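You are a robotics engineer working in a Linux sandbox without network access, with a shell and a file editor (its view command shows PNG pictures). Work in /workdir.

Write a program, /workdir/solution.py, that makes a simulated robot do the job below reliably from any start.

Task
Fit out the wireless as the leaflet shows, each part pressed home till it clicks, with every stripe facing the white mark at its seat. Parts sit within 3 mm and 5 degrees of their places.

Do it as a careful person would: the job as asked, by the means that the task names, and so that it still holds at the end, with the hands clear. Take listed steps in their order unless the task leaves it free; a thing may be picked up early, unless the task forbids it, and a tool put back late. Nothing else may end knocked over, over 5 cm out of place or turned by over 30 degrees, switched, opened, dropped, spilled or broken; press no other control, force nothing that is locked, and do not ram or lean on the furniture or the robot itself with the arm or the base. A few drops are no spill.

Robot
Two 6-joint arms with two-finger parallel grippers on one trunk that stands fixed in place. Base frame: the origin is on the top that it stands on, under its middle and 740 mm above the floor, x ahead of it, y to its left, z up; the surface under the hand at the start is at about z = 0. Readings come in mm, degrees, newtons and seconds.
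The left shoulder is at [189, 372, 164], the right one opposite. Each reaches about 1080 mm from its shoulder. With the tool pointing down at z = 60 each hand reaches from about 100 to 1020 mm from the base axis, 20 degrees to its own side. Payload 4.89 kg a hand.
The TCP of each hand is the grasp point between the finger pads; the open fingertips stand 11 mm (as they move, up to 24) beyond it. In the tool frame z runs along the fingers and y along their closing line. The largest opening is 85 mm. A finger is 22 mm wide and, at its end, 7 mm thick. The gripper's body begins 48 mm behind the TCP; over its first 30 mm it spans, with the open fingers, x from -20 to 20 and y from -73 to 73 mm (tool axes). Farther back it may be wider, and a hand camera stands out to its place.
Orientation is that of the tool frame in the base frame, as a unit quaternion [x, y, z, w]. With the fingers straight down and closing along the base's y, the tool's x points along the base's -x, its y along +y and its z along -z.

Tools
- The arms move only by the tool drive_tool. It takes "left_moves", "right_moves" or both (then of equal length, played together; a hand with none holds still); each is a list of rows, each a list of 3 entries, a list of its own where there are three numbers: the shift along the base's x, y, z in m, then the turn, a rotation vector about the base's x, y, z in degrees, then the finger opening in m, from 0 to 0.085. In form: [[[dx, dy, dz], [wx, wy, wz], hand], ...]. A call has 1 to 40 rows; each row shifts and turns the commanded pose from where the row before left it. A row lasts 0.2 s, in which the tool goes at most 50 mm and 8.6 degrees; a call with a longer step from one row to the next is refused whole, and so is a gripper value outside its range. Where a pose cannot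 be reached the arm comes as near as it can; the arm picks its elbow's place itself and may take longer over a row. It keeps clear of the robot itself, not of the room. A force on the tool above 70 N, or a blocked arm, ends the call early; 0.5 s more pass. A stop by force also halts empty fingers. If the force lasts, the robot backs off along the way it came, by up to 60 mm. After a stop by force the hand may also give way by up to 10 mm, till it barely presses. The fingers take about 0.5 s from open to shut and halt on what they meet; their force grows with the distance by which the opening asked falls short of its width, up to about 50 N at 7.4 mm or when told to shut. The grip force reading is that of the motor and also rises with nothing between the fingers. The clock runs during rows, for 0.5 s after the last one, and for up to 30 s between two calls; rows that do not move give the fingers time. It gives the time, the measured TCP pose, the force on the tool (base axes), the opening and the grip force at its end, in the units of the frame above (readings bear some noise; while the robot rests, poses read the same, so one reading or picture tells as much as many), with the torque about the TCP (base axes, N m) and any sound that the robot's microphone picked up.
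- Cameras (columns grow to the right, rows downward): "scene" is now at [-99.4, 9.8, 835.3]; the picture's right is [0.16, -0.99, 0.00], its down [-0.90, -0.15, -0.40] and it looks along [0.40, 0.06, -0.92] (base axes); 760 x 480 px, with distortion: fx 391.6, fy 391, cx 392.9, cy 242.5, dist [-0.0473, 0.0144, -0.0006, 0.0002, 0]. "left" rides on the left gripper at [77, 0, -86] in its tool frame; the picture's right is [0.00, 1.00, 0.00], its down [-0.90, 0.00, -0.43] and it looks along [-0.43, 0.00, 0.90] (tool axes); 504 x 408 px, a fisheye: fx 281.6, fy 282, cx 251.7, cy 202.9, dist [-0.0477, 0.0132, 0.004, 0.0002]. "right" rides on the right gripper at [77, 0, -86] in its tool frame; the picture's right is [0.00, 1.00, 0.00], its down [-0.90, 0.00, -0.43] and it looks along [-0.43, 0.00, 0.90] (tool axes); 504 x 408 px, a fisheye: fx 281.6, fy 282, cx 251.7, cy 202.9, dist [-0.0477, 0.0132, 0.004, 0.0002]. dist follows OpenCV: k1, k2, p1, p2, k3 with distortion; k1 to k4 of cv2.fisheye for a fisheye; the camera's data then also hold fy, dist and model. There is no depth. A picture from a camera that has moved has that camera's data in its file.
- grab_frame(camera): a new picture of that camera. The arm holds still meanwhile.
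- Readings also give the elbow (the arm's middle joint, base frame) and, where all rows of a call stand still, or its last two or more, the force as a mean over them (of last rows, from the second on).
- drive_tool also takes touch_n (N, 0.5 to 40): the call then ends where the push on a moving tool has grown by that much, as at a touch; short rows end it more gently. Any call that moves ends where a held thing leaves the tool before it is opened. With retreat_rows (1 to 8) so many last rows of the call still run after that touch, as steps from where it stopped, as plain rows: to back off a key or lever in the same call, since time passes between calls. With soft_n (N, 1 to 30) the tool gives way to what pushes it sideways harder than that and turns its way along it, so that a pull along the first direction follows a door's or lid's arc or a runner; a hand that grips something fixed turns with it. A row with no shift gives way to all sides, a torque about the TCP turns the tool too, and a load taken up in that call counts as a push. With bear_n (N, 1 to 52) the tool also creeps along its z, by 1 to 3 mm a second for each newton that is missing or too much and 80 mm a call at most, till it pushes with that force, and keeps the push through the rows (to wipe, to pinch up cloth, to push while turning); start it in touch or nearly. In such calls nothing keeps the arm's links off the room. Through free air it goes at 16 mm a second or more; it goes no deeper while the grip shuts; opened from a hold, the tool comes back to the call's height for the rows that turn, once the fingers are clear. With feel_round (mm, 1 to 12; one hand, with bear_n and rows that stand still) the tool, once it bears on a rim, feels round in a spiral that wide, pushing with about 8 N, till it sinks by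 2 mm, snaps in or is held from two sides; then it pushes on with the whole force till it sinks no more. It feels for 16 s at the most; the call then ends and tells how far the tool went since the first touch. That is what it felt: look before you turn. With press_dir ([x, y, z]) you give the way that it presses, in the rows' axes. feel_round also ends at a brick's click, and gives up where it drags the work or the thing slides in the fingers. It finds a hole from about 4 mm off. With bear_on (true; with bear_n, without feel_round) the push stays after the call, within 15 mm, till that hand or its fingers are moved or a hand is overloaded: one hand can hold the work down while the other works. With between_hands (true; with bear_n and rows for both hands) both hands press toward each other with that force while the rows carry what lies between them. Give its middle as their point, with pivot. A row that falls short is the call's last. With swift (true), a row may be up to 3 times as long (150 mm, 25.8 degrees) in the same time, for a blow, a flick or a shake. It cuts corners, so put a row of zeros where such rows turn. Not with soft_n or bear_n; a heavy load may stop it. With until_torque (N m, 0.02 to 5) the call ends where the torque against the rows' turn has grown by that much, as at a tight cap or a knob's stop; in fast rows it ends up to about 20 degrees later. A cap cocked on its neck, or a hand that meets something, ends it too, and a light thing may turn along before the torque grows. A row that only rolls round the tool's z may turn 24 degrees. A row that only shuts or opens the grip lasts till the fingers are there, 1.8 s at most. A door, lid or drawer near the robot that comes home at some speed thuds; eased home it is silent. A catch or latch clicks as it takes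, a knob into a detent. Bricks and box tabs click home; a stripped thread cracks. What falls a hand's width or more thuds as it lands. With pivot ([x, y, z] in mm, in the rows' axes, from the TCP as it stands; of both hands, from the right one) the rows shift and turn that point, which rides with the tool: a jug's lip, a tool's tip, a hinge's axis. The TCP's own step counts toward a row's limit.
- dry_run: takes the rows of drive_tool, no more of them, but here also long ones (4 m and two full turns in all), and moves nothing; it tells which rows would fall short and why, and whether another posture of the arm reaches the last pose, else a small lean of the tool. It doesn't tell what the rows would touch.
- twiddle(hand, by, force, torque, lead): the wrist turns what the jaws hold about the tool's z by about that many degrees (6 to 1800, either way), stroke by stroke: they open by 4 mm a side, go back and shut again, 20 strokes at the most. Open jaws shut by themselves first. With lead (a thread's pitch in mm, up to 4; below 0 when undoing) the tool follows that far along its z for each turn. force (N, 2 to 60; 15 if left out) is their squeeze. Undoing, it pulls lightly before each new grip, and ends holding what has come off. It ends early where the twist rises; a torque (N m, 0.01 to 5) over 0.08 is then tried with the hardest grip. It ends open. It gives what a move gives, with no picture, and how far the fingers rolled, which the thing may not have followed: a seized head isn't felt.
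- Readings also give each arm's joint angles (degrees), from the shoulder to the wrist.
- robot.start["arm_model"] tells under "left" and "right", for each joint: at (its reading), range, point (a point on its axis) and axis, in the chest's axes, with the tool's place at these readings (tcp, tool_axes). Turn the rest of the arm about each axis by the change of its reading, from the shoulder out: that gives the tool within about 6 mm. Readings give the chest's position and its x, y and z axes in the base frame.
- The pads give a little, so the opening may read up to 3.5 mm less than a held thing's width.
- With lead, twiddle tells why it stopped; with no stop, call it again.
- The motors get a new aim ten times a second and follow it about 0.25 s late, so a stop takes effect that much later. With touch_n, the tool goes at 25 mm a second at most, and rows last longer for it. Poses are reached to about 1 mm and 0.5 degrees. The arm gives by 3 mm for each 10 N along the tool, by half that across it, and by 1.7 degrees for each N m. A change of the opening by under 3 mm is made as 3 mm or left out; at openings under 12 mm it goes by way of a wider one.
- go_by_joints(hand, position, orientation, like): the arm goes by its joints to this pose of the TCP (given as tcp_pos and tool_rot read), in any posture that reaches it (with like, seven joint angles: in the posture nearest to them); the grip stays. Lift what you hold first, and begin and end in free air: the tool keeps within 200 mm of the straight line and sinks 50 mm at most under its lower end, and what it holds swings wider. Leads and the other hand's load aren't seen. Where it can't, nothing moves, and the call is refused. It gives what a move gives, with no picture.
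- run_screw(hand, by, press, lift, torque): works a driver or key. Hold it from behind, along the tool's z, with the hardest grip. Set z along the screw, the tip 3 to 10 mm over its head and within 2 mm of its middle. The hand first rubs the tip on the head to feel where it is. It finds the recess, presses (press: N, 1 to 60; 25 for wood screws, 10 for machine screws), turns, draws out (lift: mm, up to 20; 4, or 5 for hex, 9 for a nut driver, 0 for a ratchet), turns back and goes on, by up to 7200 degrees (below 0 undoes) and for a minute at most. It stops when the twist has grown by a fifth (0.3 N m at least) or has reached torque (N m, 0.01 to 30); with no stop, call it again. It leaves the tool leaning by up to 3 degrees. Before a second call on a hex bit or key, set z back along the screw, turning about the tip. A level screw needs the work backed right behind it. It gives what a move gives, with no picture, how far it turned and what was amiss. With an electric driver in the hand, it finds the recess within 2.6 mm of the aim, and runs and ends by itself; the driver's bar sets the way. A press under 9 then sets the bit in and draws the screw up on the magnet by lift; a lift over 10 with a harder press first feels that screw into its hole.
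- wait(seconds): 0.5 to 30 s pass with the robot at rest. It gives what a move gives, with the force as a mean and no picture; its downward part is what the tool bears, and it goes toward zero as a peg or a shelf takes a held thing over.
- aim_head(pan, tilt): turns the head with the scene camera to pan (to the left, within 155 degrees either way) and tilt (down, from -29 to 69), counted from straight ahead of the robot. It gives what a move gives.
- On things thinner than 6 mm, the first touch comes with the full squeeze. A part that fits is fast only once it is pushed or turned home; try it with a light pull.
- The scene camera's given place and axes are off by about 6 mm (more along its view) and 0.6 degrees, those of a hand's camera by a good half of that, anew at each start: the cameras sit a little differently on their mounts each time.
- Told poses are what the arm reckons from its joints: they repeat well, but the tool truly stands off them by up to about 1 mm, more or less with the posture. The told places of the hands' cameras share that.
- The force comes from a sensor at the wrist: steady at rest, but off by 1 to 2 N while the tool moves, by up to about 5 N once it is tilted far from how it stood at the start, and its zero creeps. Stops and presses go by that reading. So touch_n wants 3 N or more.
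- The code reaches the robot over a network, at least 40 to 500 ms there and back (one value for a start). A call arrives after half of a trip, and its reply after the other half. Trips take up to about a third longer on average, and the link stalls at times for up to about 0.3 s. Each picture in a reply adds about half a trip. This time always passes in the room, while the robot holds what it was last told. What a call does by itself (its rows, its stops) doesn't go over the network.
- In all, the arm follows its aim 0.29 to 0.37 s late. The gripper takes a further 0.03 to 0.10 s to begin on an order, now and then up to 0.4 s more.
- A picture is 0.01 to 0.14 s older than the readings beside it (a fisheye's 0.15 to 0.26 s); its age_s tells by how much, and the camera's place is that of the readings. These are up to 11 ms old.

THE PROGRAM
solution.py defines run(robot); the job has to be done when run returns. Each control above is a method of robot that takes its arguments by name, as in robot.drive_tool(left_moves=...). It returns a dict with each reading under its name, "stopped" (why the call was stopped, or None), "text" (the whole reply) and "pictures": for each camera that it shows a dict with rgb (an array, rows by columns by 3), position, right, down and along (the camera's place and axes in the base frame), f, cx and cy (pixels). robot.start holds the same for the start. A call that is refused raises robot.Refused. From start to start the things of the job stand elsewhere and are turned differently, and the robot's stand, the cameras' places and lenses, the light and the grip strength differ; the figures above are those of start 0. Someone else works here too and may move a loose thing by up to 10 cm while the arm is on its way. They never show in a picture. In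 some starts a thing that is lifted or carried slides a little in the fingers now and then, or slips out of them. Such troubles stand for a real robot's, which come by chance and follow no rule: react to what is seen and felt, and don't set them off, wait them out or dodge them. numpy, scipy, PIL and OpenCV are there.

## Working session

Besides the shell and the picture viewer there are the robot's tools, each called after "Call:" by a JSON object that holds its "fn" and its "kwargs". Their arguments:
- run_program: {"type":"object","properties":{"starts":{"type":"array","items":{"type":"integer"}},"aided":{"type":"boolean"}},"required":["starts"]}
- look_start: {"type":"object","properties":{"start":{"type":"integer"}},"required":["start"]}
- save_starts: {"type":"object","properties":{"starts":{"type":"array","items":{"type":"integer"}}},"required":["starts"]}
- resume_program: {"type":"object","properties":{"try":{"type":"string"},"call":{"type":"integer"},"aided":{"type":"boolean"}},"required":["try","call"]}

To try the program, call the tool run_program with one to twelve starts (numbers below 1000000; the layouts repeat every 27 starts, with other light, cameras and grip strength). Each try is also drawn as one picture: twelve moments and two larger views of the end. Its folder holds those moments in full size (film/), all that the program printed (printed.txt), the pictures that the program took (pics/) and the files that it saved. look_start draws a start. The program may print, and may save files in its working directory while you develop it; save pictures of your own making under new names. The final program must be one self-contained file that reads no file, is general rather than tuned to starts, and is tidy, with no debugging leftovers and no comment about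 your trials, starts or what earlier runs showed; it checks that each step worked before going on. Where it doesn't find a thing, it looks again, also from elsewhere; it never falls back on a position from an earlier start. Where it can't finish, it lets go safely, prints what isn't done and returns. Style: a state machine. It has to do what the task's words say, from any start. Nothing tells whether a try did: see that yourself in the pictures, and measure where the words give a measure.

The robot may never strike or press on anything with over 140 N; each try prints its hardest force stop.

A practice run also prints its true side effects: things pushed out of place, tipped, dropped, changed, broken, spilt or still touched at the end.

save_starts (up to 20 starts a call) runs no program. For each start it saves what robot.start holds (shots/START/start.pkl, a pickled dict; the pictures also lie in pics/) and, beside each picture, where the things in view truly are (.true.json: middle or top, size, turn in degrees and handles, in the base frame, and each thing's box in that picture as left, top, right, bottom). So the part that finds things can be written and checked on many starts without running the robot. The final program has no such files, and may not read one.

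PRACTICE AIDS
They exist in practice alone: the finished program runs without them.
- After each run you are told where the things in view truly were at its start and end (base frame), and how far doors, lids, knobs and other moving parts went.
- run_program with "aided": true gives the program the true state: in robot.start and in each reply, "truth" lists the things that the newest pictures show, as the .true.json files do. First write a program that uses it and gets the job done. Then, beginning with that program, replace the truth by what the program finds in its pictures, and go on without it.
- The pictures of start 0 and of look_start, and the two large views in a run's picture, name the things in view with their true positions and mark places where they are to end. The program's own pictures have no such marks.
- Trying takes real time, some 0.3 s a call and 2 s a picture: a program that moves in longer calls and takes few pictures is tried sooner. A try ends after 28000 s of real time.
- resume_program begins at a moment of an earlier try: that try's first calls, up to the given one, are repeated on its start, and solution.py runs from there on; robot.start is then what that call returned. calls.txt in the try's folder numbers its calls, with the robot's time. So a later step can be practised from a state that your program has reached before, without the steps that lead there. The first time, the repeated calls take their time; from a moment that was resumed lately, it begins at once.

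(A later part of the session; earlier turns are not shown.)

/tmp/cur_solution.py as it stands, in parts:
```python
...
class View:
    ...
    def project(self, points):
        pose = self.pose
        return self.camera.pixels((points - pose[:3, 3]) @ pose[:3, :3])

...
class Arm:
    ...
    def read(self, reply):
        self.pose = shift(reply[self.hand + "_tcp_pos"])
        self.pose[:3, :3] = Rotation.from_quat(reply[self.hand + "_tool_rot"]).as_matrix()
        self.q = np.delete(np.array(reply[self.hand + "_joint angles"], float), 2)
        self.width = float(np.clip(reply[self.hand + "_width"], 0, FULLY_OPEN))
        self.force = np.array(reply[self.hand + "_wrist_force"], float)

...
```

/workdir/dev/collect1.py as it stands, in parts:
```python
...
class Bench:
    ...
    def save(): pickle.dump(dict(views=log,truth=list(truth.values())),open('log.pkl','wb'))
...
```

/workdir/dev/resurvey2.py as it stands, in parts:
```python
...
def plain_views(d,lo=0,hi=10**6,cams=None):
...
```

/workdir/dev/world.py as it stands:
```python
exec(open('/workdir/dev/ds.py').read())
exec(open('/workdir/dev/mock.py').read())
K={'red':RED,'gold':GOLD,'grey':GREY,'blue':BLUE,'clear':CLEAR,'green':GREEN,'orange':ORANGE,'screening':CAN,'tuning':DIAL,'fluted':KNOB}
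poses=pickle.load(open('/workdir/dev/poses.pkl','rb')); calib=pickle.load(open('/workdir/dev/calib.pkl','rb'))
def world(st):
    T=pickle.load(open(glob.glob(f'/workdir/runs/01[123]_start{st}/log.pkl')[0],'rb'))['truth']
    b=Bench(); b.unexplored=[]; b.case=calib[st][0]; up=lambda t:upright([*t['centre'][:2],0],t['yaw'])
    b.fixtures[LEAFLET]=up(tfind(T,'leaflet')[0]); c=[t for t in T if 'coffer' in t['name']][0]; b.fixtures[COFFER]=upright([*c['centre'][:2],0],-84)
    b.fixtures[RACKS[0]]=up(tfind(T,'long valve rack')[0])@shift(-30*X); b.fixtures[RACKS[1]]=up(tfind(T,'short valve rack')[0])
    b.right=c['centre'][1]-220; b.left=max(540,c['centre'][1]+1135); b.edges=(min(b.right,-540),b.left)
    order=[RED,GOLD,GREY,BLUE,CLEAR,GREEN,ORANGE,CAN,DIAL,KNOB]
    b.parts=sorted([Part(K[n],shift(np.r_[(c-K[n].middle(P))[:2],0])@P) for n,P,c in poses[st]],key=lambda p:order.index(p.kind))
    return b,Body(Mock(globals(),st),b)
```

View /workdir/v/a.png

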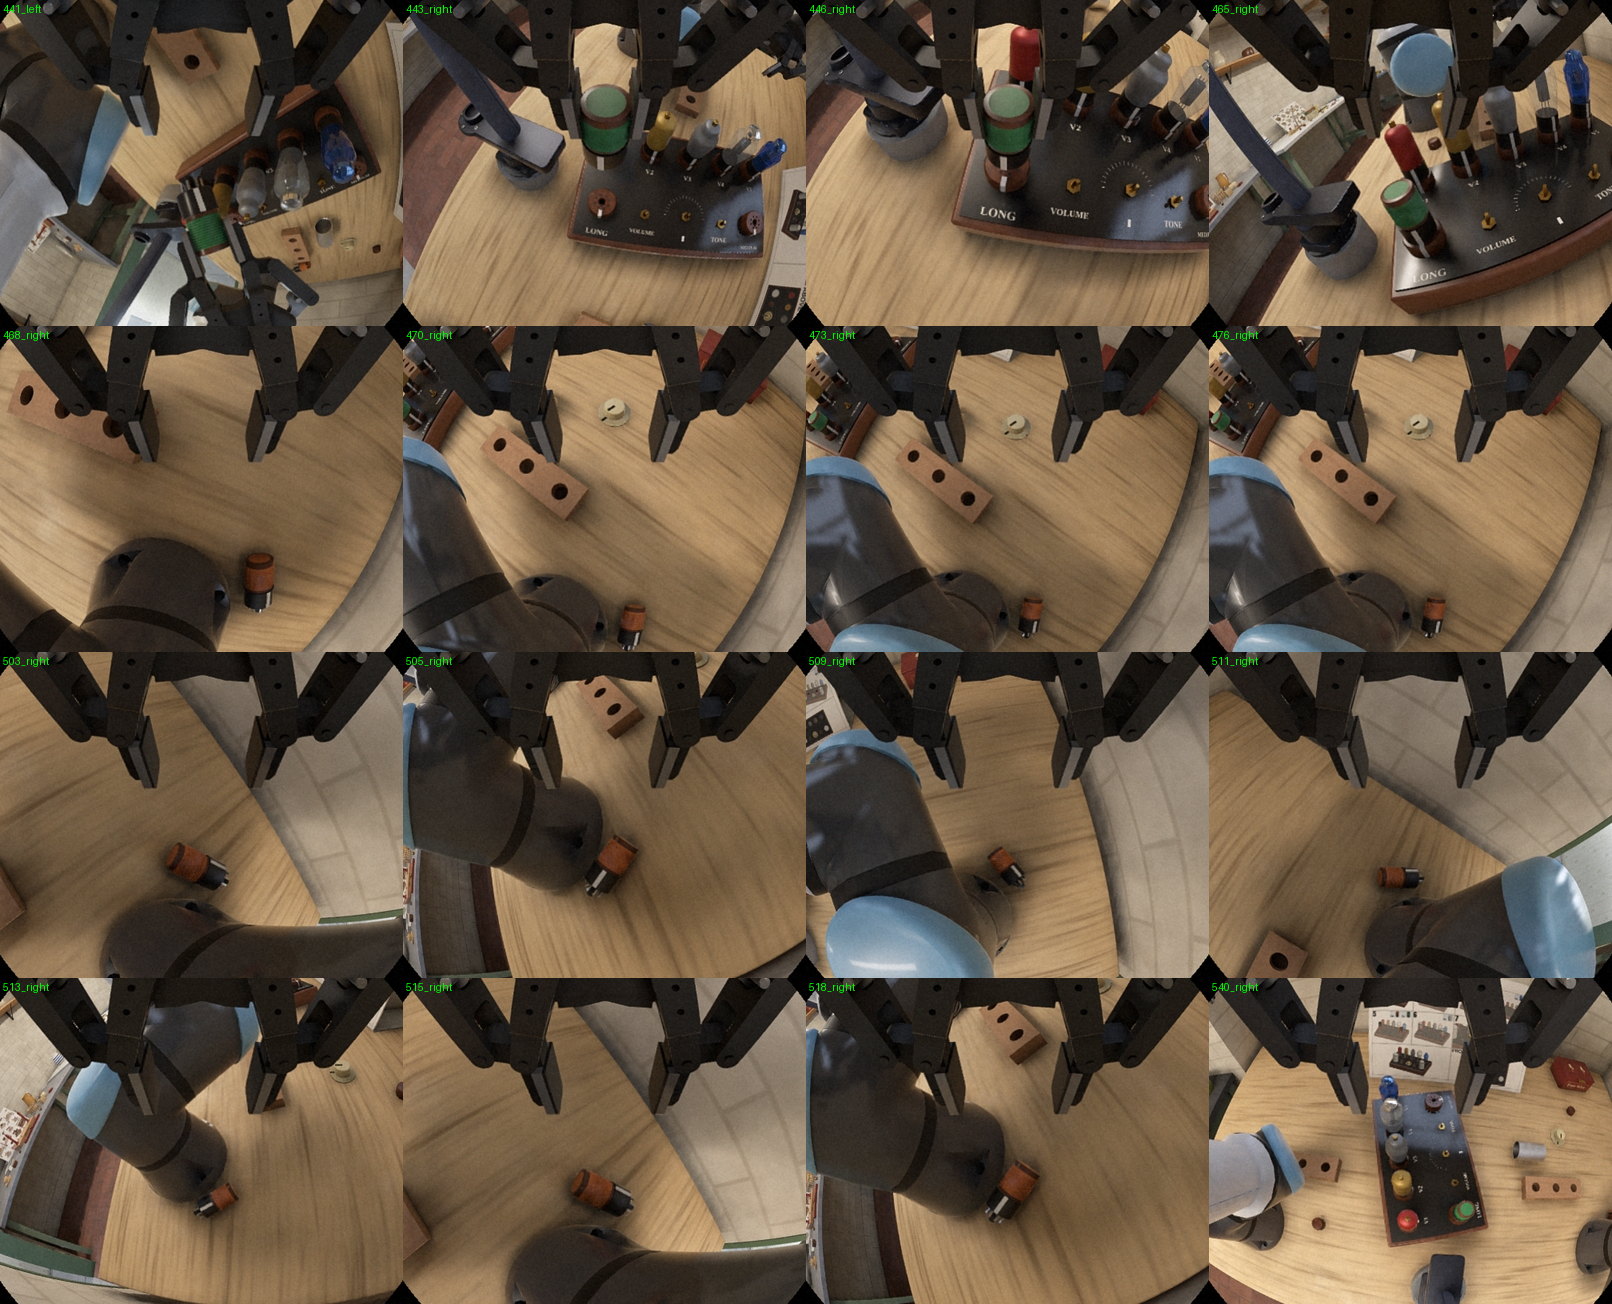

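```bash
cd /workdir && cat src/c_arm.py; sed -n 1,200p src/e_motion.py
```

```text
# ---------------------------------------------------------------- the robot's body

SHOULDER = np.array([60.0, -420.0, 164.0])  # of the right arm; the left is its mirror image
UPPER_ARM, FOREARM, WRIST_SIDE, WRIST_LINK, TOOL_LENGTH = 425.0, 392.0, 134.0, 100.0, 242.0
JOINT_LOW = np.array([-120.0, -70.0, 12.0, -60.0, 16.0, -172.0])
JOINT_HIGH = np.array([120.0, 95.0, 161.0, 230.0, 164.0, 172.0])
JOINT_TRAVEL = np.array([9.0, 10.0, 7.0, 4.0, 4.0, 1.6])  # mm that a degree moves the arm
FULLY_OPEN = 85.0


def mirror(hand, poses):
    flip = np.array([1.0, -1.0 if hand == "left" else 1.0, 1.0, 1.0])
    return poses * flip[:, None] * flip


def arm_chain(q):
    """Joint places, the sideways axis and the tool poses of a right arm at angles q (n x 6)."""
    j1, j2, j3, j4, j5, j6 = np.radians(q).T[..., None]
    out = np.cos(j1) * X + np.sin(j1) * Y
    side = np.cos(j1) * Y - np.sin(j1) * X
    pitch = j2 + j3 - j4
    link = np.cos(pitch) * out - np.sin(pitch) * Z
    elbow = SHOULDER + UPPER_ARM * (np.sin(j2) * out + np.cos(j2) * Z)
    wrist = elbow + FOREARM * (np.sin(j2 + j3) * out + np.cos(j2 + j3) * Z)
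    centre = wrist + WRIST_SIDE * side + WRIST_LINK * link
    z = np.cos(j5) * side - np.sin(j5) * (np.sin(pitch) * out + np.cos(pitch) * Z)
    x = -np.cos(j6) * link - np.sin(j6) * np.cross(z, link)
    poses = np.tile(np.eye(4), (len(q), 1, 1))
    poses[:, :3] = np.stack([x, np.cross(z, x), z, centre + TOOL_LENGTH * z], 2)
    return elbow, wrist, centre, side, poses


def tool_poses(hand, q):
    return mirror(hand, arm_chain(np.atleast_2d(q))[-1])


def joint_angles(hand, poses):
    """Elbow-up joint angles (n x 6) for tool poses; a row is NaN where there are none."""
    poses = mirror(hand, np.reshape(poses, (-1, 4, 4)))
    x, z = poses[:, :3, 0], poses[:, :3, 2]
    centre = poses[:, :3, 3] - TOOL_LENGTH * z - SHOULDER
    with np.errstate(invalid="ignore"):
        reach = np.sqrt(centre[:, 0] ** 2 + centre[:, 1] ** 2 - WRIST_SIDE ** 2)
        j1 = np.radians(wrap(bearing(centre))) - np.arctan2(WRIST_SIDE, reach)
        out = heading(np.degrees(j1))
        side = np.cross(Z, out)
        j5 = np.arccos(np.sum(z * side, 1))
        pitch = np.arctan2(-np.sum(z * out, 1), -z[:, 2])
        link = np.cos(pitch)[:, None] * out - np.sin(pitch)[:, None] * Z
        j6 = np.arctan2(-np.sum(x * np.cross(z, link), 1), -np.sum(x * link, 1))
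        far, high = reach - WRIST_LINK * np.cos(pitch), centre[:, 2] + WRIST_LINK * np.sin(pitch)
        j3 = np.arccos((far ** 2 + high ** 2 - UPPER_ARM ** 2 - FOREARM ** 2) / (2 * UPPER_ARM * FOREARM))
        j2 = np.arctan2(far, high) - np.arctan2(FOREARM * np.sin(j3), UPPER_ARM + FOREARM * np.cos(j3))
    q = np.degrees(np.stack([j1, j2, j3, j2 + j3 - pitch, j5, j6], 1))
    q[~(np.all((q >= JOINT_LOW) & (q <= JOINT_HIGH), 1) & (reach > 40))] = np.nan
    return q


def beads(a, b, count, radius):
    """Balls (x, y, z, radius) in a row from a to b."""
    share = np.linspace(0, 1, count)[:, None]
    centres = np.asarray(a, float)[..., None, :] * (1 - share) + np.asarray(b, float)[..., None, :] * share
    return np.concatenate([centres, np.full(centres.shape[:-1] + (1,), radius)], -1)


def link_balls(hand, q):
    """Balls that fill the arm's links (n x k x 4); the first NEAR_LINKS end at the elbow."""
    elbow, wrist, centre, side, poses = arm_chain(np.atleast_2d(q))
    z = poses[:, :3, 2]
    balls = np.concatenate([
        beads(SHOULDER + 60 * side, SHOULDER + 158 * side, 3, 62),
        beads(SHOULDER + 138 * side, elbow + 138 * side, 10, 53),
        beads(elbow + 27 * side, elbow + 162 * side, 4, 60),
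        beads(elbow + 7 * side, wrist + 7 * side, 10, 42),
        beads(wrist - 13 * side, wrist + (WRIST_SIDE + 8) * side, 5, 45),
        beads(wrist + WRIST_SIDE * side, centre, 4, 43),
        beads(centre - 26 * z, centre + 100 * z, 5, 44)], 1)
    return balls * [1, -1 if hand == "left" else 1, 1, 1]


NEAR_LINKS, FAR_LINKS, ALL_LINKS = 13, 24, 41
FOREARM_BALLS = slice(17, 29)
PALM = 12  # so many of a hand's balls, the last, fill its body and its camera


def fingertip(width):
    """How far the fingertips stand beyond the TCP at this opening."""
    return 11.0 + np.sqrt(57.15 ** 2 - (width / 2 - 4.9) ** 2) - 43.04


@lru_cache(200)
def hand_balls(width):
    """Balls that fill the gripper and its camera, in the tool frame."""
    tip, inner = fingertip(width), width / 2
    knuckle = np.array([0, inner + 25.7, tip - 51])
    finger = [beads([x, inner + 3.5, tip - 3.5], [x, inner + 3.5, tip - 34], 6, 3.5) for x in (-7.8, -2.6, 2.6, 7.8)]
    for x in (-3.5, 3.5):
        finger.append(beads([x, inner + 8, tip - 11], [x, inner + 8, tip - 32], 4, 5.6))
        finger.append(beads([x, inner + 13, tip - 39], knuckle + 2 * x * X, 3, 6.5))
        finger.append(beads(knuckle + 2 * x * X, [2 * x, 62, -88], 5, 10.0))
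        finger.append(beads([3 * x, inner + 10, tip - 46], [3 * x, 13, -75], 4, 8.0))
    finger = np.concatenate(finger)
    body = [beads([0, -28, -70], [0, 28, -70], 3, 22.0), beads([0, -45, -92], [0, 45, -92], 2, 20.0),
            beads([0, 0, -104], [0, 0, -135], 2, 42.0), beads([42, 0, -135], [78, 0, -105], 3, 16.0),
            beads([80, 0, -96], [80, 0, -96], 1, 23.0), beads([-40, 0, -128], [-40, 0, -128], 1, 18.0)]
    return np.concatenate([finger, finger * [1, -1, 1, 1]] + body)


def place_balls(poses, balls):
    """Balls given in a frame, for each pose of that frame (n x k x 4)."""
    poses = np.reshape(poses, (-1, 4, 4))
    centres = balls[:, :3] @ poses[:, :3, :3].transpose(0, 2, 1) + poses[:, None, :3, 3]
    return np.concatenate([centres, np.broadcast_to(balls[:, 3:], centres.shape[:2] + (1,))], 2)


def bounds(balls):
    return (balls[..., :3] - balls[..., 3:]).min(-2), (balls[..., :3] + balls[..., 3:]).max(-2)


def near_balls(balls, others, far):
    """Those of the balls (n x k x 4) that come near the others in any of the n arrangements."""
    low, high = bounds(others)
    reach = balls[..., 3:] + far
    near = (balls[..., :3] > low[:, None] - reach) & (balls[..., :3] < high[:, None] + reach)
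    return balls[:, near.all(2).any(0)]


def ball_gap(a, b, far=60.0):
    """The least gap (up to far) between two sets of balls (n x k x 4; n may be 1), for each n."""
    count = max(len(a), len(b))
    a, b = near_balls(a, b, far), near_balls(b, a, far)
    gap = np.full(count, far)
    if a.size and b.size:
        a, b = (np.broadcast_to(c.astype(np.float32), (count,) + c.shape[1:]) for c in (a, b))
        size = max(1, 500000 // (a.shape[1] * b.shape[1]))
        for i in range(0, count, size):
            p, q = a[i:i + size], b[i:i + size]
            square = (np.sum(p[..., :3] ** 2, 2)[..., None] + np.sum(q[..., :3] ** 2, 2)[:, None]
                      - 2 * p[..., :3] @ q[..., :3].transpose(0, 2, 1))
            gap[i:i + size] = (np.sqrt(np.abs(square)) - p[..., 3:] - q[:, None, :, 3]).min((1, 2))
    return np.minimum(gap, far)


@dataclass
class Solid:
    """A box, or a cylinder along z, about the origin of its pose."""
    pose: np.ndarray
    half: tuple
    round: bool = False

    def distance(self, points):
        p = np.abs((points - self.pose[:3, 3]) @ self.pose[:3, :3])
        if self.round:
            p = np.stack([np.hypot(p[..., 0], p[..., 1]), p[..., 2]], -1) - self.half[1:]
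        else:
            p = p - self.half
        return np.linalg.norm(np.maximum(p, 0), axis=-1) + np.minimum(p.max(-1), 0)

    def hides(self, eye, points):
        """Whether the box stands between the eye and the points."""
        start = (points - self.pose[:3, 3]) @ self.pose[:3, :3]
        way = (eye - points) @ self.pose[:3, :3] + 1e-9
        middle, spread = -start / way, np.abs(self.half / way)
        enter, leave = (middle - spread).max(-1), (middle + spread).min(-1)
        return (enter < leave) & (leave > 0) & (enter < 1)


def box(pose, centre, size):
    return Solid(pose @ shift(centre), tuple(np.array(size) / 2))


def cylinder(pose, low, high, radius):
    return Solid(pose @ shift(Z * (low + high) / 2), (radius, radius, (high - low) / 2), True)


def solid_gap(balls, solids, far=60.0):
    """The least gap (up to far) between balls (n x k x 4) and solids, for each n."""
    gap = np.full(len(balls), far)
    low, high = bounds(balls)
    for solid in solids:
        centre, extent = solid.pose[:3, 3], np.abs(solid.pose[:3, :3]) @ solid.half
        near = np.all((low < centre + extent + far) & (high > centre - extent - far), 1)
        if near.any():
            gaps = solid.distance(balls[near, :, :3]) - balls[near, :, 3]
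            gap[near] = np.minimum(gap[near], gaps.min(1))
    return gap


def column(hand):
    foot = shift([SHOULDER[0], SHOULDER[1] * (-1 if hand == "left" else 1), 0])
    return [cylinder(foot, 0, 100, 76), cylinder(foot, 0, 240, 62)]


MAST = [cylinder(np.eye(4), 0, 30, 40), cylinder(frame([10, 0, 0], [-0.23, 0, 1]), 0, 880, 25),
        box(np.eye(4), [-125, 0, 850], [130, 100, 110])]
TRUNK = column("left") + column("right") + MAST
COLUMN_BALLS = np.concatenate([beads([60, y, 25], [60, y, 190], 7, 60) for y in (-420, 420)]
                              + [beads([15, 0, 30], [-60, 0, 400], 9, 38)])


# ---------------------------------------------------------------- moving

class Trouble(Exception):
    """A step did not work out."""


class Lost(Trouble):
    """A part is not where it was thought to be."""


class Shifted(Trouble):
    """A part does not sit in the hand as it was thought to."""


class NoWay(Trouble):
    """No free way leads to a pose; nothing has been run into."""


NO_BALLS = np.zeros((0, 4))
TRANSIT_GAP, ARMS_GAP = 25.0, 32.0
GIVE = 0.43  # mm that an arm gives for each newton of a downward push
HARDEST_PUSH = 52.0
CRAMPED = np.array([10, 10, 10, 10, 25, 6])  # degrees from the limits
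STRETCHED = 28.0  # degrees of the elbow
SHOULDER_GAP, LINK_GAP, FOREARM_GAP = 6.0, 15.0, 40.0  # the forearm is stouter than its balls
PARKED = np.array([[j1, j2, j3, j2 + j3, 90.0, 0.0] for j1 in range(-80, 81, 10)
                   for j2 in (-25, -10, 0, 8, 20) for j3 in (30, 50, 70, 90, 105) if 10 < j2 + j3 < 95])


class Arm:
    """What is known of one arm: its readings, the opening it was told and what it holds."""

    def __init__(self, hand, start):
        self.hand, self.other = hand, None
        self.read(start)
        self.opening, self.load = FULLY_OPEN, NO_BALLS
        self.shunned = []  # postures that were tried in vain
        self.caution = 0.0  # added to the margins once the arm has fallen short
        self.stop = JOINT_LOW[0]  # how far the first joint can swing outward once all parts are seated
        self.camera = Camera(start["pictures"][hand], self.pose)
        self.side = 1 if hand == "left" else -1

    def read(self, reply):
        self.pose = shift(reply[self.hand + "_tcp_pos"])
        self.pose[:3, :3] = Rotation.from_quat(reply[self.hand + "_tool_rot"]).as_matrix()
        self.q = np.delete(np.array(reply[self.hand + "_joint angles"], float), 2)
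        self.width = float(np.clip(reply[self.hand + "_width"], 0, FULLY_OPEN))
        self.force = np.array(reply[self.hand + "_wrist_force"], float)

    @property
    def roll(self):
        """How far the last joint is turned about the tool's z."""
        return -self.side * self.q[5]

    def tool_balls(self):
        return np.concatenate([hand_balls(self.width), self.load])

    def balls(self, q=None, tool=None):
        """The links and the hand with its load, as they stand or at each row of q."""
        poses = self.pose if q is None else tool_poses(self.hand, q)
        tool = place_balls(poses, self.tool_balls() if tool is None else tool)
        return np.concatenate([link_balls(self.hand, self.q if q is None else q), tool], 1)

    def room_to_robot(self, balls):
        """Room beyond the margins that the links and the hand need to the robot's body."""
        links, tool, own = balls[:, :ALL_LINKS], balls[:, ALL_LINKS:], column(self.hand)
        return np.min([ball_gap(tool, links[:, :NEAR_LINKS]) - 25,
                       ball_gap(links[:, FAR_LINKS + 3:], links[:, :NEAR_LINKS - 3]) - 25,
                       solid_gap(links[:, FAR_LINKS:], own) - 28, solid_gap(tool, own) - 21,
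                       solid_gap(balls, column(self.other.hand) + MAST) - 22], 0) - self.caution

    def spare_room(self, balls, solids):
        """The least of that room and of what the links have to spare to the solids."""
        return np.min([self.room_to_robot(balls), solid_gap(balls[:, 3:ALL_LINKS], solids) - LINK_GAP,
                       solid_gap(balls[:, 2:3], solids) - SHOULDER_GAP,
                       solid_gap(balls[:, FOREARM_BALLS], solids) - FOREARM_GAP], 0)

    def find_stop(self, solids):
        """Notes how far outward the shoulder can swing before it meets one of the solids."""
        q = np.outer(np.arange(JOINT_LOW[0], 30), np.eye(6)[0])
        barred = solid_gap(link_balls(self.hand, q)[:, 2:3], solids) < SHOULDER_GAP + 2
        self.stop = q[barred, 0].max(initial=JOINT_LOW[0])

    def at_ease(self, q, spare=0.0):
        """Whether each posture is neither past the stop nor stretched out, with so much to spare."""
        return (q[..., 0] >= self.stop + spare) & (q[..., 2] > STRETCHED + spare)

    def travel_cost(self, q):
        """The length of the way to each posture, with extras for those near the joints' limits or not at ease."""
        cramped = np.maximum(CRAMPED - np.minimum(q - JOINT_LOW, JOINT_HIGH - q), 0).sum(-1)
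        return np.linalg.norm((q - self.q) * JOINT_TRAVEL, axis=-1) + 25 * cramped + 2e4 * ~self.at_ease(q)

    def reach(self, poses, back=0.0):
        """Joint angles for the poses; NaN unless the hand can also draw back from them by so much."""
        q = joint_angles(self.hand, poses)
        if back:
            q[~(np.abs(joint_angles(self.hand, poses @ shift(-Z * back)) - q).max(1) < 60)] = np.nan
        for posture in self.shunned:
            q[np.abs(q - posture)[:, :5].max(1) < 12] = np.nan
        return q

    def fits(self, q, solids, gap, tool=None):
        """Whether the arm has room at each posture, with this gap round its hand."""
        balls = self.balls(q, tool)
        roomy = (self.spare_room(balls, solids) > 0) & (solid_gap(balls[:, ALL_LINKS:], solids) > gap)
        return roomy & ~np.isnan(q[:, 0])


def first(count, items):
    return list(itertools.islice(items, count))


def in_order(costs, test, most=1500):
    """The indices that pass the test, the cheapest first; the test is given them in batches."""
    order = np.argsort(costs)[:min(most, np.isfinite(costs).sum())]
    for begin in range(0, len(order), 40):
        batch = order[begin:begin + 40]
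        yield from batch[test(batch)]


def joint_line(a, b, step):
    count = max(1, int(np.ceil(np.linalg.norm((b - a) * JOINT_TRAVEL) / step)))
    return a + np.arange(1, count + 1)[:, None] / count * (b - a)


def pose_line(a, b, step=45.0):
    move, rotvec = difference(a, b)
    return between(a, b, max(1, int(np.ceil(max(np.linalg.norm(move) / step, np.linalg.norm(rotvec) / 8)))))


def as_rows(start, poses):
    """Steps (shift, turn) that lead through the poses, each as long as a row may be."""
    steps, last = [], start
    for pose, following in zip(poses, list(poses[1:]) + [None]):
        if following is not None:
            move, rotvec = difference(last, following)
            if np.linalg.norm(move) < 45 and np.linalg.norm(rotvec) < 8:
                continue
        for part in pose_line(last, pose):
            steps.append(difference(last, part))
            last = part
    return steps


class Body:
    """The two arms: reads them, plans their ways past the things on the bench, and drives them."""

    def __init__(self, robot, bench):
        self.robot, self.bench = robot, bench
        self.left, self.right = self.arms = [Arm(hand, robot.start) for hand in HANDS]
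        self.left.other, self.right.other = self.right, self.left
        self.rng = np.random.default_rng(0)
        self.stopped, self.heard = None, ""

    def run_rows(self, arm, steps, rest=2, **options):
        """Plays the steps, then rests. Returns whether they ran to their end."""
        steps = list(steps) + [(np.zeros(3), np.zeros(3))] * rest
        rows = [[(move / 1000).tolist(), rotvec.tolist(), arm.opening / 1000] for move, rotvec in steps]
        for begin in range(0, len(rows), 40):
            reply = self.robot.drive_tool(**{arm.hand + "_moves": rows[begin:begin + 40]}, **options)
            for each in self.arms:
                each.read(reply)
            self.stopped = reply["stopped"]
            self.heard += str(reply.get("heard") or "")
            for each in self.arms:
                if len(each.load) and each.width < 8:
                    each.load = NO_BALLS
                    raise Trouble(f"a part slipped out of the {each.hand} hand")
            if self.stopped:
                return False
        return True

    def forget_shunned(self):
        self.left.shunned, self.right.shunned = [], []

    def clicked(self):
        return "snap" in self.heard or "click" in self.heard

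    def follow(self, arm, poses, rest=2, **options):
        """Drives through the poses; anything that keeps the hand from the last is trouble."""
        if not self.run_rows(arm, as_rows(arm.pose, poses), rest, **options):
            arm.shunned.append(joint_angles(arm.hand, poses[-1])[0])
            raise Trouble(f"the {arm.hand} arm was stopped: {self.stopped}")
        move, rotvec = difference(arm.pose, poses[-1])
        if np.linalg.norm(move) > 8 or np.linalg.norm(rotvec) > 4:
            arm.caution = min(arm.caution + 8, 24)
            raise NoWay(f"the {arm.hand} arm fell short")

    def glide(self, arm, goal, rest=2, **options):
        self.follow(arm, pose_line(arm.pose, goal), rest, **options)

    def settle(self, arm, goal):
        """Takes out what is left of the way to a pose."""
        move, rotvec = difference(arm.pose, goal)
        if np.linalg.norm(move) > 0.4 or np.linalg.norm(rotvec) > 0.25:
            self.glide(arm, goal)

    def feel(self, arm, goal, force):
```

```bash
cd /workdir && cat > /tmp/when.py <<'E'
exec(open('/workdir/dev/resurvey2.py').read())
d='/workdir/runs/054_start275'
vs=plain_views(d,0,470)
tiles=[]
for v in vs:
    ok=False
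    for P in ([198,-411,15.],[123,-505,15.]):
        c=v.project(np.array([P]))[0]
        ray=np.array(P)-v.eye
        along=v.tool[:3,:3]@np.array([-0.43,0,0.9])
        if 20<c[0]<484 and 20<c[1]<388 and ray@along>0: ok=True
    if not ok: continue
    im=v.rgb.copy()
    for P,col in (([198,-411,15.],(0,255,0)),([123,-505,15.],(255,0,255))):
        c=v.project(np.array([P]))[0]; cv2.circle(im,tuple(int(x) for x in c),22,col,1)
    c=v.project(np.array([[160,-458,15.]]))[0].astype(int)
    im=np.pad(im,((100,100),(100,100),(0,0))); c=np.clip(c,0,[504,408]); t=np.ascontiguousarray(im[c[1]:c[1]+200,c[0]:c[0]+200])
    cv2.putText(t,f'{v.n}{v.hand[0]}',(4,16),0,.55,(255,255,0),1); tiles.append(t)
print(len(tiles))
while len(tiles)%8: tiles.append(np.zeros((200,200,3),np.uint8))
Image.fromarray(np.vstack([np.hstack(tiles[i:i+8]) for i in range(0,len(tiles),8)])).save('/workdir/v/a.png')
E
python3 /tmp/when.py
```

```text
25
```

View /workdir/v/a.png

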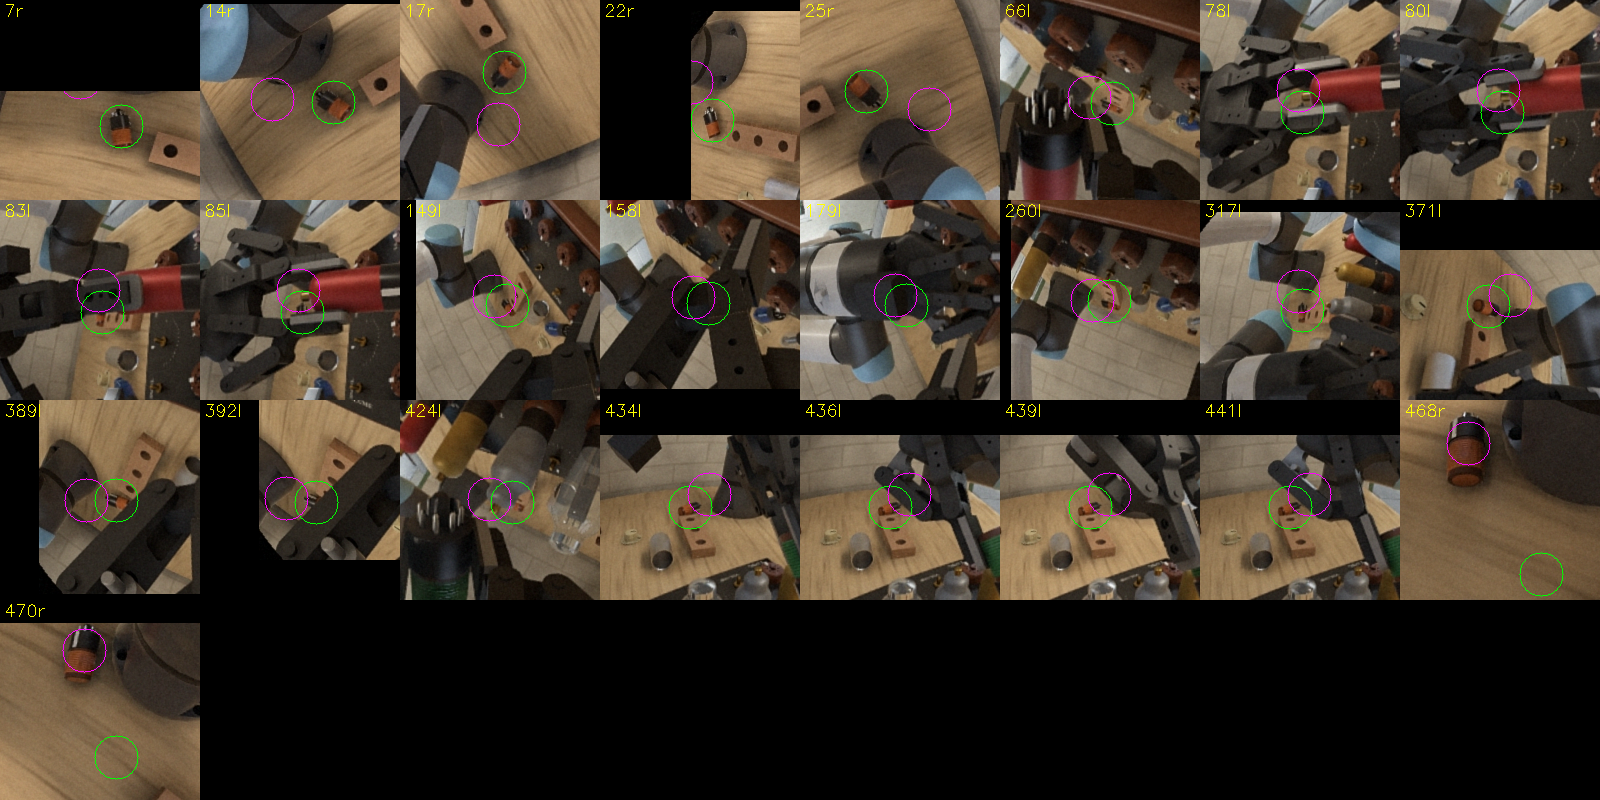

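```bash
cd /workdir; cat dev/mocktest.py; cat dev/ds.py; cat build.py
```

```text
import sys
_a=sys.argv[1:]; sys.argv=sys.argv[:1]
exec(open('/workdir/dev/world.py').read())
import collections
rng=np.random.default_rng(int(_a[1]) if len(_a)>1 else 0)
Bench.find_parts_near=lambda self,view,point,*a,**k:[p for p in self.loose_parts() if p.pose is not None]
Hold.refit=lambda self,*a:rng.choice([1,0.5],p=[.9,.1])
Hold.swung=lambda *a:[]
best_fit=lambda k,s,g,*a:(1,g[0])
Part.shows_in=lambda *a:True
Job.centre_key=lambda self:None
Lookout.case_stayed=lambda *a:True
class V: pass
Body.look=lambda self,arm:(setattr(self.robot,'t',self.robot.t+1),V())[1]
mouth_darkness=lambda *a:rng.choice([0,1.])
_take=take
def take(body,arm,kind,grip,from_top):
    body.robot.hold[arm.hand]=grip.width-.4; return _take(body,arm,kind,grip,from_top)
def measure(body,hold):
    for r in present(body,hold.arm,hold.kind.hold-foot_height(hold.kind)-12,[150,180]): body.roll(hold.arm,r); body.look(hold.arm)
    if hold.kind.striped:
        body.roll(hold.arm,rng.uniform(-165,165))
        if not hold.stripe_known: hold.pose=hold.pose@turn(Z*rng.uniform(0,360)); hold.stripe_known=True
dial_turned=lambda views,pose:(pose,1)
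fit_outline=lambda k,s,p,*a,**kw:(p,1)
stripe_off=lambda *a:0
shade_round=lambda v,p,a:np.zeros(len(a))
def lower(self): self.body.feel(self.hold.arm,self.over_seat(0),5); self.body.heard='snap'; self.free_force=np.zeros(3); return self.press
Job.lower=lower
import os
if os.environ.get('DBG'):
    _r=Body.route
    def route(self,arm,goal,mind):
        w=_r(self,arm,goal,mind)
        if w is None:
            b=arm.balls(np.array([arm.q,goal])); S=self.bench.solids(); bb=arm.balls(joint_line(arm.q,goal,80)); __builtins__.print(np.round(arm.spare_room(bb,S)),np.round(solid_gap(bb[:,41:],S)),np.round(solid_gap(bb[:,3:41],S)),self.bench.right)
            __builtins__.print('noroute',arm.hand,mind,np.round(arm.q),np.round(goal),np.round(tool_poses(arm.hand,goal)[0,:3,3]),np.round(arm.spare_room(b,S)),np.round(solid_gap(b[:,41:],S)),np.round(ball_gap(b,arm.other.balls())),np.round(arm.other.q))
        return w
    Body.route=route
    _t=Body.travel
    def travel(self,arm,goal,*a,**k):
        try: return _t(self,arm,goal,*a,**k)
        except NoWay:
            q=joint_angles(arm.hand,goal); __builtins__.print('noway',arm.hand,np.round(q),np.round(ball_gap(arm.balls(q),arm.other.balls())),np.round(arm.other.q)); raise
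    Body.travel=travel
_tr=Body.travel
def travel_(self,arm,goal,*a,**k):
    try: return _tr(self,arm,goal,*a,**k)
    except NoWay:
        if not k.get('keep_other'): msgs.append(f'{job.step.kind.name if job.step else ""}:noway@{n}')
        raise
Body.travel=travel_
_pp=plan_pick
def plan_pick(arms,bench,part,grips,useful=None,least_gap=2.0,favoured=None):
    r=_pp(arms,bench,part,grips,useful,least_gap,favoured)
    if r and least_gap<2 and n=='grasp': msgs.append(f'{part.kind.name}:TIGHT{least_gap}')
    return r
if os.environ.get('OLD'): FOREARM_GAP=15.
if os.environ.get('COARSE'): PARKED=np.array([[j1, j2, j3, j2 + j3, 90.0, 0.0] for j1 in range(-80, 101, 20) for j2 in (-25, -10, 5, 20) for j3 in (30, 50, 70, 90, 105) if 10 < j2 + j3 < 95])
cpu=collections.Counter(); cnt=collections.Counter(); sim=collections.Counter()
_p=print
for st in eval(_a[0]):
    b,body=world(st); job=Job(body.robot); job.bench,job.body=b,body; job.lookout=Lookout(body,b); msgs=[]
    for a in body.arms: b.make_room_for(a.balls()[0]); body.glide(a,shift(Z*(370-a.pose[2,3]))@a.pose)
    state=job.plan_ahead; t0=time.process_time(); print=lambda *a:None
    while state:
        n=state.__name__; t=time.process_time(); s=body.robot.t
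        if n in('pass_back','lay_down'): msgs.append(f'{job.step.kind.name}:{n}')
        if n=='search': msgs.append('SEARCH'); job.part.pose=keep; job.troubles+=3; state=job.approach; continue
        if job.part is not None and job.part.pose is not None: keep=job.part.pose
        try: state=state()
        except Trouble as e:
            msgs.append(f'{job.step.kind.name}:{n}:{e}'); job.troubles+=1
            job.stuck,job.trouble=state,e
            if isinstance(e,Lost): job.lose_part()
            state=job.finish if job.troubles>15 else job.recover
        cpu[n]+=time.process_time()-t; cnt[n]+=1; sim[n]+=body.robot.t-s
    print=_p; print(st,f't{body.robot.t:.0f} cpu{time.process_time()-t0:.0f}',[s.kind.name for s in STEPS if s not in job.done],[f'{m} x{c}' if c>1 else m for m,c in collections.Counter(msgs).items() if 'plainly' not in m],flush=True)
print({n:(cnt[n],round(cpu[n]/cnt[n],2),round(sim[n]/cnt[n],1)) for n in cnt})
import glob,pickle,sys,time,numpy as np,cv2
from PIL import Image
_src=''.join(open(p).read() for p in sorted(glob.glob('/workdir/src/*.py')))
open('/tmp/cur_solution.py','w').write(_src)
exec(compile(_src,'/tmp/cur_solution.py','exec'))
def load(start):
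    d=pickle.load(open(glob.glob(f'/workdir/runs/01[123]_start{start}/log.pkl')[0],'rb'))
    cams={}; views=[]
    for v in d['views']:
        if v['hand'] not in cams: cams[v['hand']]=Camera(v['picture'],v['tool'])
        w=View(cams[v['hand']],v['picture'],v['balls'].astype(float)); w.tag=v['tag']; w.hand=v['hand']; w.truth=v['truth']; views.append(w)
    return views,d['truth']
def save(img,name='a'): Image.fromarray(np.clip(img,0,255).astype(np.uint8)).save(f'/workdir/v/{name}.png')
def tile(ims,cols):
    h=max(i.shape[0] for i in ims); w=max(i.shape[1] for i in ims); rows=(len(ims)+cols-1)//cols
    o=np.zeros((rows*h,cols*w,3),np.uint8)
    for k,i in enumerate(ims):
        i=np.clip(i,0,255); i=i if i.ndim==3 else np.repeat(i[...,None],3,2)
        o[k//cols*h:k//cols*h+i.shape[0],k%cols*w:k%cols*w+i.shape[1]]=i
    return o
def label(im,t,c=(0,255,0)):
    im=np.ascontiguousarray(np.clip(im,0,255).astype(np.uint8)); cv2.putText(im,str(t),(2,11),0,.4,c,1); return im
PAL=dict(wood=(90,70,40),rack=(255,150,200),cream=(255,255,120),black=(0,0,0),grey=(140,140,140),glass=(150,230,230),white=(255,255,255),red=(255,0,0),gold=(230,180,0),green=(0,220,0),orange=(255,110,0),blue=(0,60,255),brown=(140,0,140))
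def paint(m): return sum(m.shares[k][...,None]*np.array(c) for k,c in PAL.items()).transpose(1,0,2)[::-1,::-1]
def tfind(T,n): return [t for t in T if n in t['name'] and 'tilt' in t]
AREA=(-60,790,-880,880)
def calibrated(st,verbose=False):
    views,T=load(st); cv=[v for v in views if v.tag=='case']
    m=Map([v for v in views if v.tag=='survey'],PLATE,AREA,5)
    sc,p=m.best(CASE_PATTERN,15,np.arange(0,360,8))
    marks=[socket_landmark(*s) for s in SOCKETS]
    c0=upright([p[0],p[1],0],p[2]); case=fit_case(cv,c0,marks,calibrate=True)
    if verbose:
        t=tfind(cv[0].truth,'case')[0]; e=fit_case.errors
        print(st,'coarse %.2f'%sc,np.round(p-[*t['centre'][:2],0],0)[:2],round(wrap(p[2]-t['yaw'])),'fine',None if case is None else (np.round(case[:2,3]-t['centre'][:2],1),round(wrap(bearing(case[:3,0])-t['yaw']),2)),len(e),'med %.2f max %.2f'%(np.median(e),e.max()),np.round(fit_case.x[3:],1))
    return views,T,case
def cal(st):
    views,T=load(st); case,c=pickle.load(open('/workdir/dev/calib.pkl','rb'))[st]
    for v in views: v.camera.correction=c[v.hand]
    return views,T,case
def closes(views):
    out=[]
    for v in views:
        if v.tag.startswith('close'):
            n=v.tag[6:]; ts=[t for t in (v.truth or []) if t['name']==n and 'tilt' in t]
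            aim=lambda t:np.linalg.norm(v.project(np.array(t['centre'],float))-[252,135])
            if ts: out.append((v,min(ts,key=aim)))
    return out
"""build.py final | build.py dev [ONLY list]"""
import glob,sys
text=''.join(open(p).read() for p in sorted(glob.glob('/workdir/src/*.py')))
if sys.argv[1]=='final': text=''.join(l for l in text.splitlines(True) if '# DEV' not in l)
else: text+='\nONLY = '+(sys.argv[2] if len(sys.argv)>2 else 'None')+'\n'+open('/workdir/dev/harness.py').read()
open('/workdir/solution.py','w').write(text.rstrip()+'\n')
```

```bash
cd /workdir && sed -n 1,135p src/h_parts.py; sed -n 1,125p src/i_bench.py
```

```text
# ---------------------------------------------------------------- the parts

BASE_RADIUS, BASE_LOW, BASE_HIGH, STRIPE_RADIUS = 15.0, 14.0, 34.0, 16.0
BASE = [(0, 4), (3, 4), (3, 10.5), (BASE_LOW, 10.5), (BASE_LOW, BASE_RADIUS), (BASE_HIGH, BASE_RADIUS)]
BASE_RIMS = [(BASE_LOW, BASE_RADIUS, -1), (BASE_HIGH, BASE_RADIUS, 0)]


@dataclass(eq=False)
class Kind:
    """A kind of part. Its frame stands at its foot, with z to its top and the stripe toward -y."""
    name: str
    colour: str
    outline: list  # height and radius, from the foot up
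    rims: list  # height, radius and the way that the face beside it looks (0 for a change of colour)
    hold: float  # height of the TCP when it is held from above
    lean: float = 90.0  # of its axis above the level, as it rests on the bench
    striped: bool = True
    bore: float = 0.0  # radius of the opening in its foot
    side_lean: float = 0.0  # of a standing kind that has fallen on its side

    def __post_init__(self):
        self.heights, self.radii = np.array(self.outline, float).T
        self.length, self.radius = self.heights[-1], self.radii.max()
        self.plugs, self.lies = self.outline[:len(BASE)] == BASE, self.lean < 45
        self.crown = self.heights[self.radii > 4.5][-1]  # where its body ends, below any cap

    def radius_at(self, height):
        return np.interp(height, self.heights + 1e-6 * np.arange(len(self.heights)), self.radii, 0, 0)

    def width_at(self, low, high):
        """Its greatest width between two heights."""
        return 2 * self.radius_at(np.linspace(low, high, 16)).max()

    def resting(self, x, y, yaw, slope=0.0):
        """Its pose on the bench, with its middle over x, y and its top (or its x) toward yaw and raised by slope."""
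        if not self.lies and not slope:
            return upright([x, y, 0], yaw)
        lean = np.radians(self.lean + slope)
        axis = heading(yaw) * np.cos(lean) + Z * np.sin(lean)
        rise = np.max(self.radii * np.cos(lean) - (self.heights - self.length / 2) * np.sin(lean))
        return frame([x, y, rise], axis, np.cross(axis, heading(yaw + 90))) @ shift(-Z * self.length / 2)

    def middle(self, pose):
        return transform(pose, Z * self.length / 2)

    def place_of(self, pose):
        """Its x, y and yaw, as resting() takes them."""
        return [*self.middle(pose)[:2], bearing(pose[:3, 2 if self.lies else 0])]

    def askew(self, pose):
        """By how much its axis leans otherwise than when it rests as usual."""
        return abs(90 - angle_between(pose[:3, 2], Z) - self.lean)

    def end_for_end(self, pose):
        return pose @ shift(Z * self.length) @ turn(X * 180)

    @cached_property
    def slabs(self):
        """Cylinders (low, high, radius) that hold it."""
        cuts = [0.0]
        for height in np.arange(1.0, self.length):
            if np.ptp(self.radius_at(np.arange(cuts[-1] + 0.5, height + 1))) > 3 and height - cuts[-1] > 3:
                cuts.append(height)
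        cuts.append(self.length)
        return [(low, high, self.width_at(low + 0.5, high - 0.5) / 2) for low, high in zip(cuts, cuts[1:])]

    def solids(self, pose):
        return [cylinder(pose, *slab) for slab in self.slabs]

    def balls(self, pose):
        """Balls that fill it."""
        heights = np.linspace(min(12, self.length / 2), max(self.length - 12, self.length / 2), 6)
        radii = [self.width_at(height - 8, height + 8) / 2 + 1 for height in heights]
        return np.column_stack([transform(pose, heights[:, None] * Z), radii])

    @cached_property
    def skin(self):
        """Points all over it and at its middle, as balls of no size."""
        heights = np.linspace(0, self.length, 8)
        rings = [*self.outline, *zip(heights, self.radius_at(heights)), (self.length / 2, 0)]
        return np.concatenate([np.insert(ring(radius, 12), [2, 2], [z, 0], 1) for z, radius in rings])

    @cached_property
    def fillings(self):
        """Points well inside it, with the colours that they show in; clear glass only pales what is behind it."""
        def inside(low, high):
            heights = np.linspace(low, high, 4)
            return np.concatenate([np.insert(ring(0.65 * self.radius_at(z), 5), [2, 2], [z, 0], 1) for z in heights])

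        base = [(inside(BASE_LOW + 4, BASE_HIGH - 6), "black grey" if self is CLEAR else "black")] * self.plugs
        return base + [(inside(BASE_HIGH + 8 if self.plugs else 4, self.crown - 6), self.colour)] * (self is not CLEAR)

    def cover(self, low, high, inset=2.5):
        """Points within its side view between two heights, counted from its middle."""
        points = patch((low + inset, high - inset), (-24, 24), 3)
        return points[np.abs(points[:, 1]) < self.radius_at(points[:, 0]) - inset] - [self.length / 2, 0]

    def flanks(self, low, high, beyond=5.0):
        heights = np.arange(low, high, 4)
        radii = self.radius_at(heights) + beyond
        return np.concatenate([np.stack([heights, side * radii], 1) for side in (-1, 1)]) - [self.length / 2, 0]

    @cached_property
    def pattern(self):
        """How it looks on a map."""
        if not self.lies:
            inside = np.concatenate([ring(share * self.radius, 12) for share in (0.3, 0.5, 0.8)])
            around = np.concatenate([ring(self.radius + 5), ring(self.radius + 12)])
            mark = patch((0, 0), (-4, -13), 1.5) if self.striped else inside
            return [(inside, self.colour, 0.8 if self.striped else 0.5), (mark, DARK + " gold grey", 0.5),
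                    (around, self.colour, -0.8)]
        low, half = BASE_HIGH if self.plugs else 0.0, self.length / 2
        around = np.concatenate([self.flanks(low + 2, self.crown), patch((self.crown + 5 - half,) * 2, (-10, 10))])
        if not self.plugs:
            around = np.concatenate([around, patch((-5 - half,) * 2, (-16, 16))])
            return [(self.cover(0, self.crown), self.colour, 1.0), (around, self.colour + " black", -0.6)]
        return [(self.cover(low, self.crown), self.colour, 0.6), (around, self.colour, -0.4),
                (self.cover(BASE_LOW, BASE_HIGH), "black", 0.4), (self.flanks(BASE_LOW, BASE_HIGH), "black", -0.15)]

    def edges(self, eye):
        """Points on the edges that an eye (in its frame) sees, and the way along the edge at each."""
        away, side = np.hypot(eye[0], eye[1]), bearing(eye)
        heights = np.arange(BASE_LOW + 2 if self.plugs else 2, self.crown - 1, 2.5)
        radii = self.radius_at(heights)
        slopes = self.radius_at(heights + 0.5) - self.radius_at(heights - 0.5)
        cosines = (radii + slopes * (eye[2] - heights)) / away
        keep = (np.abs(cosines) < 0.9) & (np.abs(slopes) < 1.2)
        points, ways = [], []
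        from_side = self.lies or away > 1.5 * abs(eye[2])
        for sign in (-1, 1) if from_side else ():
            out = heading(side + sign * np.degrees(np.arccos(cosines[keep])))
            points.append(out * radii[keep, None] + Z * heights[keep, None])
            ways.append(out * slopes[keep, None] + Z)


# ---------------------------------------------------------------- the bench

WHOLE_BENCH, WITHIN_REACH = (-45, 790, -900, 900), (-45, 700, -900, 900)
WORLD = np.eye(4)
RACK_TOP = 22.0
TOPPLED = 40.0  # by how many degrees a part leans otherwise than usual, if it counts as toppled
BACK_BESIDE = 490.0  # how far ahead the arms may go beside the bench, where nothing is known of the room


def rack(count):
    """A rack with so many holes; its frame stands at one of the middle ones."""
    holes = (np.arange(count) - 1) * 60.0
    inside, rims, spare = (np.concatenate([ring(radius, 6, (x, 0)) for x in xs]) for radius, xs in
                           ((6, holes), (15, holes), (4, [holes[0] - 60, holes[-1] + 60])))
    top = border(count * 30 - 8, 20) + [holes.mean(), 0]
    pattern = [(inside, DARK, 1.0), (rims, DARK, -0.8), (spare, DARK, -0.2), (top, "rack", 0.2), (top, WOODEN, 0.1)]
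    return Fixture(pattern, RACK_TOP, np.arange(0, 180, 4.0),
                   lambda pose: [box(pose, [holes.mean(), 0, RACK_TOP / 2], [count * 60 - 5, 50, RACK_TOP])])


def leaflet_solids(pose):
    board = pose @ shift([0, -96, 0]) @ turn(X * -27)
    return [box(board, [0, 48, 150], [424, 100, 300]), box(pose, [0, 0, 0], [424, 196, 12])]


@dataclass(eq=False)
class Fixture:
    """A thing on the bench that is to be left alone."""
    pattern: list
    height: float  # at which it is mapped
    yaws: np.ndarray
    solids: callable


LEAFLET = Fixture([(patch((-200, 200), (-90, -50), 13), PALE + " black", 0.3),
                   (patch((-205, 205), (-93, -93), 10), PALE, 0.5), (patch((-205, 205), (-108, -102), 6), PALE, -0.5),
                   (np.concatenate([patch((x, x), (-92, -72)) for x in (-204, 204)]), PALE, 0.3),
                   (np.concatenate([patch((x, x), (-92, -72)) for x in (-222, 222)]), WOODEN, 0.3)],
                  2.0, np.arange(-130, -49, 4.0), leaflet_solids)
COFFER = Fixture([(patch((-62, 62), (-37, 37), 12), "red brown", 1.0), (border(80, 55), "red", -0.6)],
                 55.0, np.arange(0, 180, 10.0), lambda pose: [box(pose, [0, 0, 35], [160, 110, 70])])
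RACKS = [rack(4), rack(3)]
FIXTURES = [[LEAFLET], [COFFER], RACKS]


def case_solids(pose):
    return ([box(pose, [0, 0, PLATE / 2], [318, 188, PLATE])]
            + [cylinder(pose @ shift([x, y, 0]), PLATE, SOCKET_TOP, 19) for x, y in SOCKETS]
            + [cylinder(pose @ shift([x, y, 0]), PLATE, 66, 5) for x, y in SHAFTS])


@dataclass(eq=False)
class Part:
    kind: Kind
    pose: np.ndarray = None  # where it was last seen to rest; None while it is held or lost
    seat: np.ndarray = None  # its pose in the case's frame, once it is seated
    mouth_known: bool = False  # whether the foot of a can's pose is surely its open end

    @property
    def middle(self):
        return self.kind.middle(self.pose)

    @property
    def mouth_unknown(self):
        return self.kind is CAN and not self.mouth_known

    @property
    def toppled(self):
        return self.pose is not None and self.kind.askew(self.pose) > TOPPLED

    @property
    def astray(self):
        """Whether it has toppled, or rests on some other thing."""
        if self.pose is None:
            return False
        usual = self.kind.resting(*self.kind.place_of(self.pose))
        return self.kind.askew(self.pose) > 15 or self.middle[2] > self.kind.middle(usual)[2] + 5

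    def distance(self, point):
        return 150.0 if self.pose is None else np.linalg.norm(self.middle - point)

    def seen_at(self, pose):
        self.mouth_known &= self.distance(self.kind.middle(pose)) < 25
        turned = self.mouth_known and pose[:3, 2] @ self.pose[:3, 2] < 0
        self.pose = self.kind.end_for_end(pose) if turned else pose

    def shows_in(self, view, least=FAINTLY):
        """Whether the view shows it where it was last seen."""
        return fit_and_score(self.kind, [(view, WORLD)], self.pose, (2, 2, 2, 3, 3))[0] > least


class Bench:
    """What is known of the bench and the things on it."""

    def __init__(self):
        self.right, self.left, self.back = -540.0, 540.0, 680.0
        self.edges = (self.right, self.left)
        self.unexplored = [box(WORLD, [670, 0, 135], [400, 3000, 270]), box(WORLD, [0, 0, 0], [3000, 3000, 140])]
        self.case, self.fixtures, self.parts, self.beyond = None, {}, [], []

    def make_room_for(self, balls):
        """Widens the room so that it holds these balls, which are known to stand free."""
        low, high = bounds(balls)
        self.right, self.left = min(self.right, low[1] - 16), max(self.left, high[1] + 16)
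        self.back = max(self.back, high[0] + 16)

    def tall_things(self):
        """The boxes that may hide a part."""
        case = [] if self.case is None else case_solids(self.case)[:1]
        return case + [thing.solids(pose)[0] for thing, pose in self.fixtures.items() if thing not in RACKS]

    def things(self, but=()):
        solids = [] if self.case is None else case_solids(self.case)
        for thing, pose in self.fixtures.items():
            solids += thing.solids(pose)
        for part in self.parts:
            pose = part.pose if part.seat is None else self.case @ part.seat
            if pose is not None and part not in but:
                solids += part.kind.solids(pose)
        return solids

    def walls(self):
        """The bench's top first, then the bounds of the room."""
```

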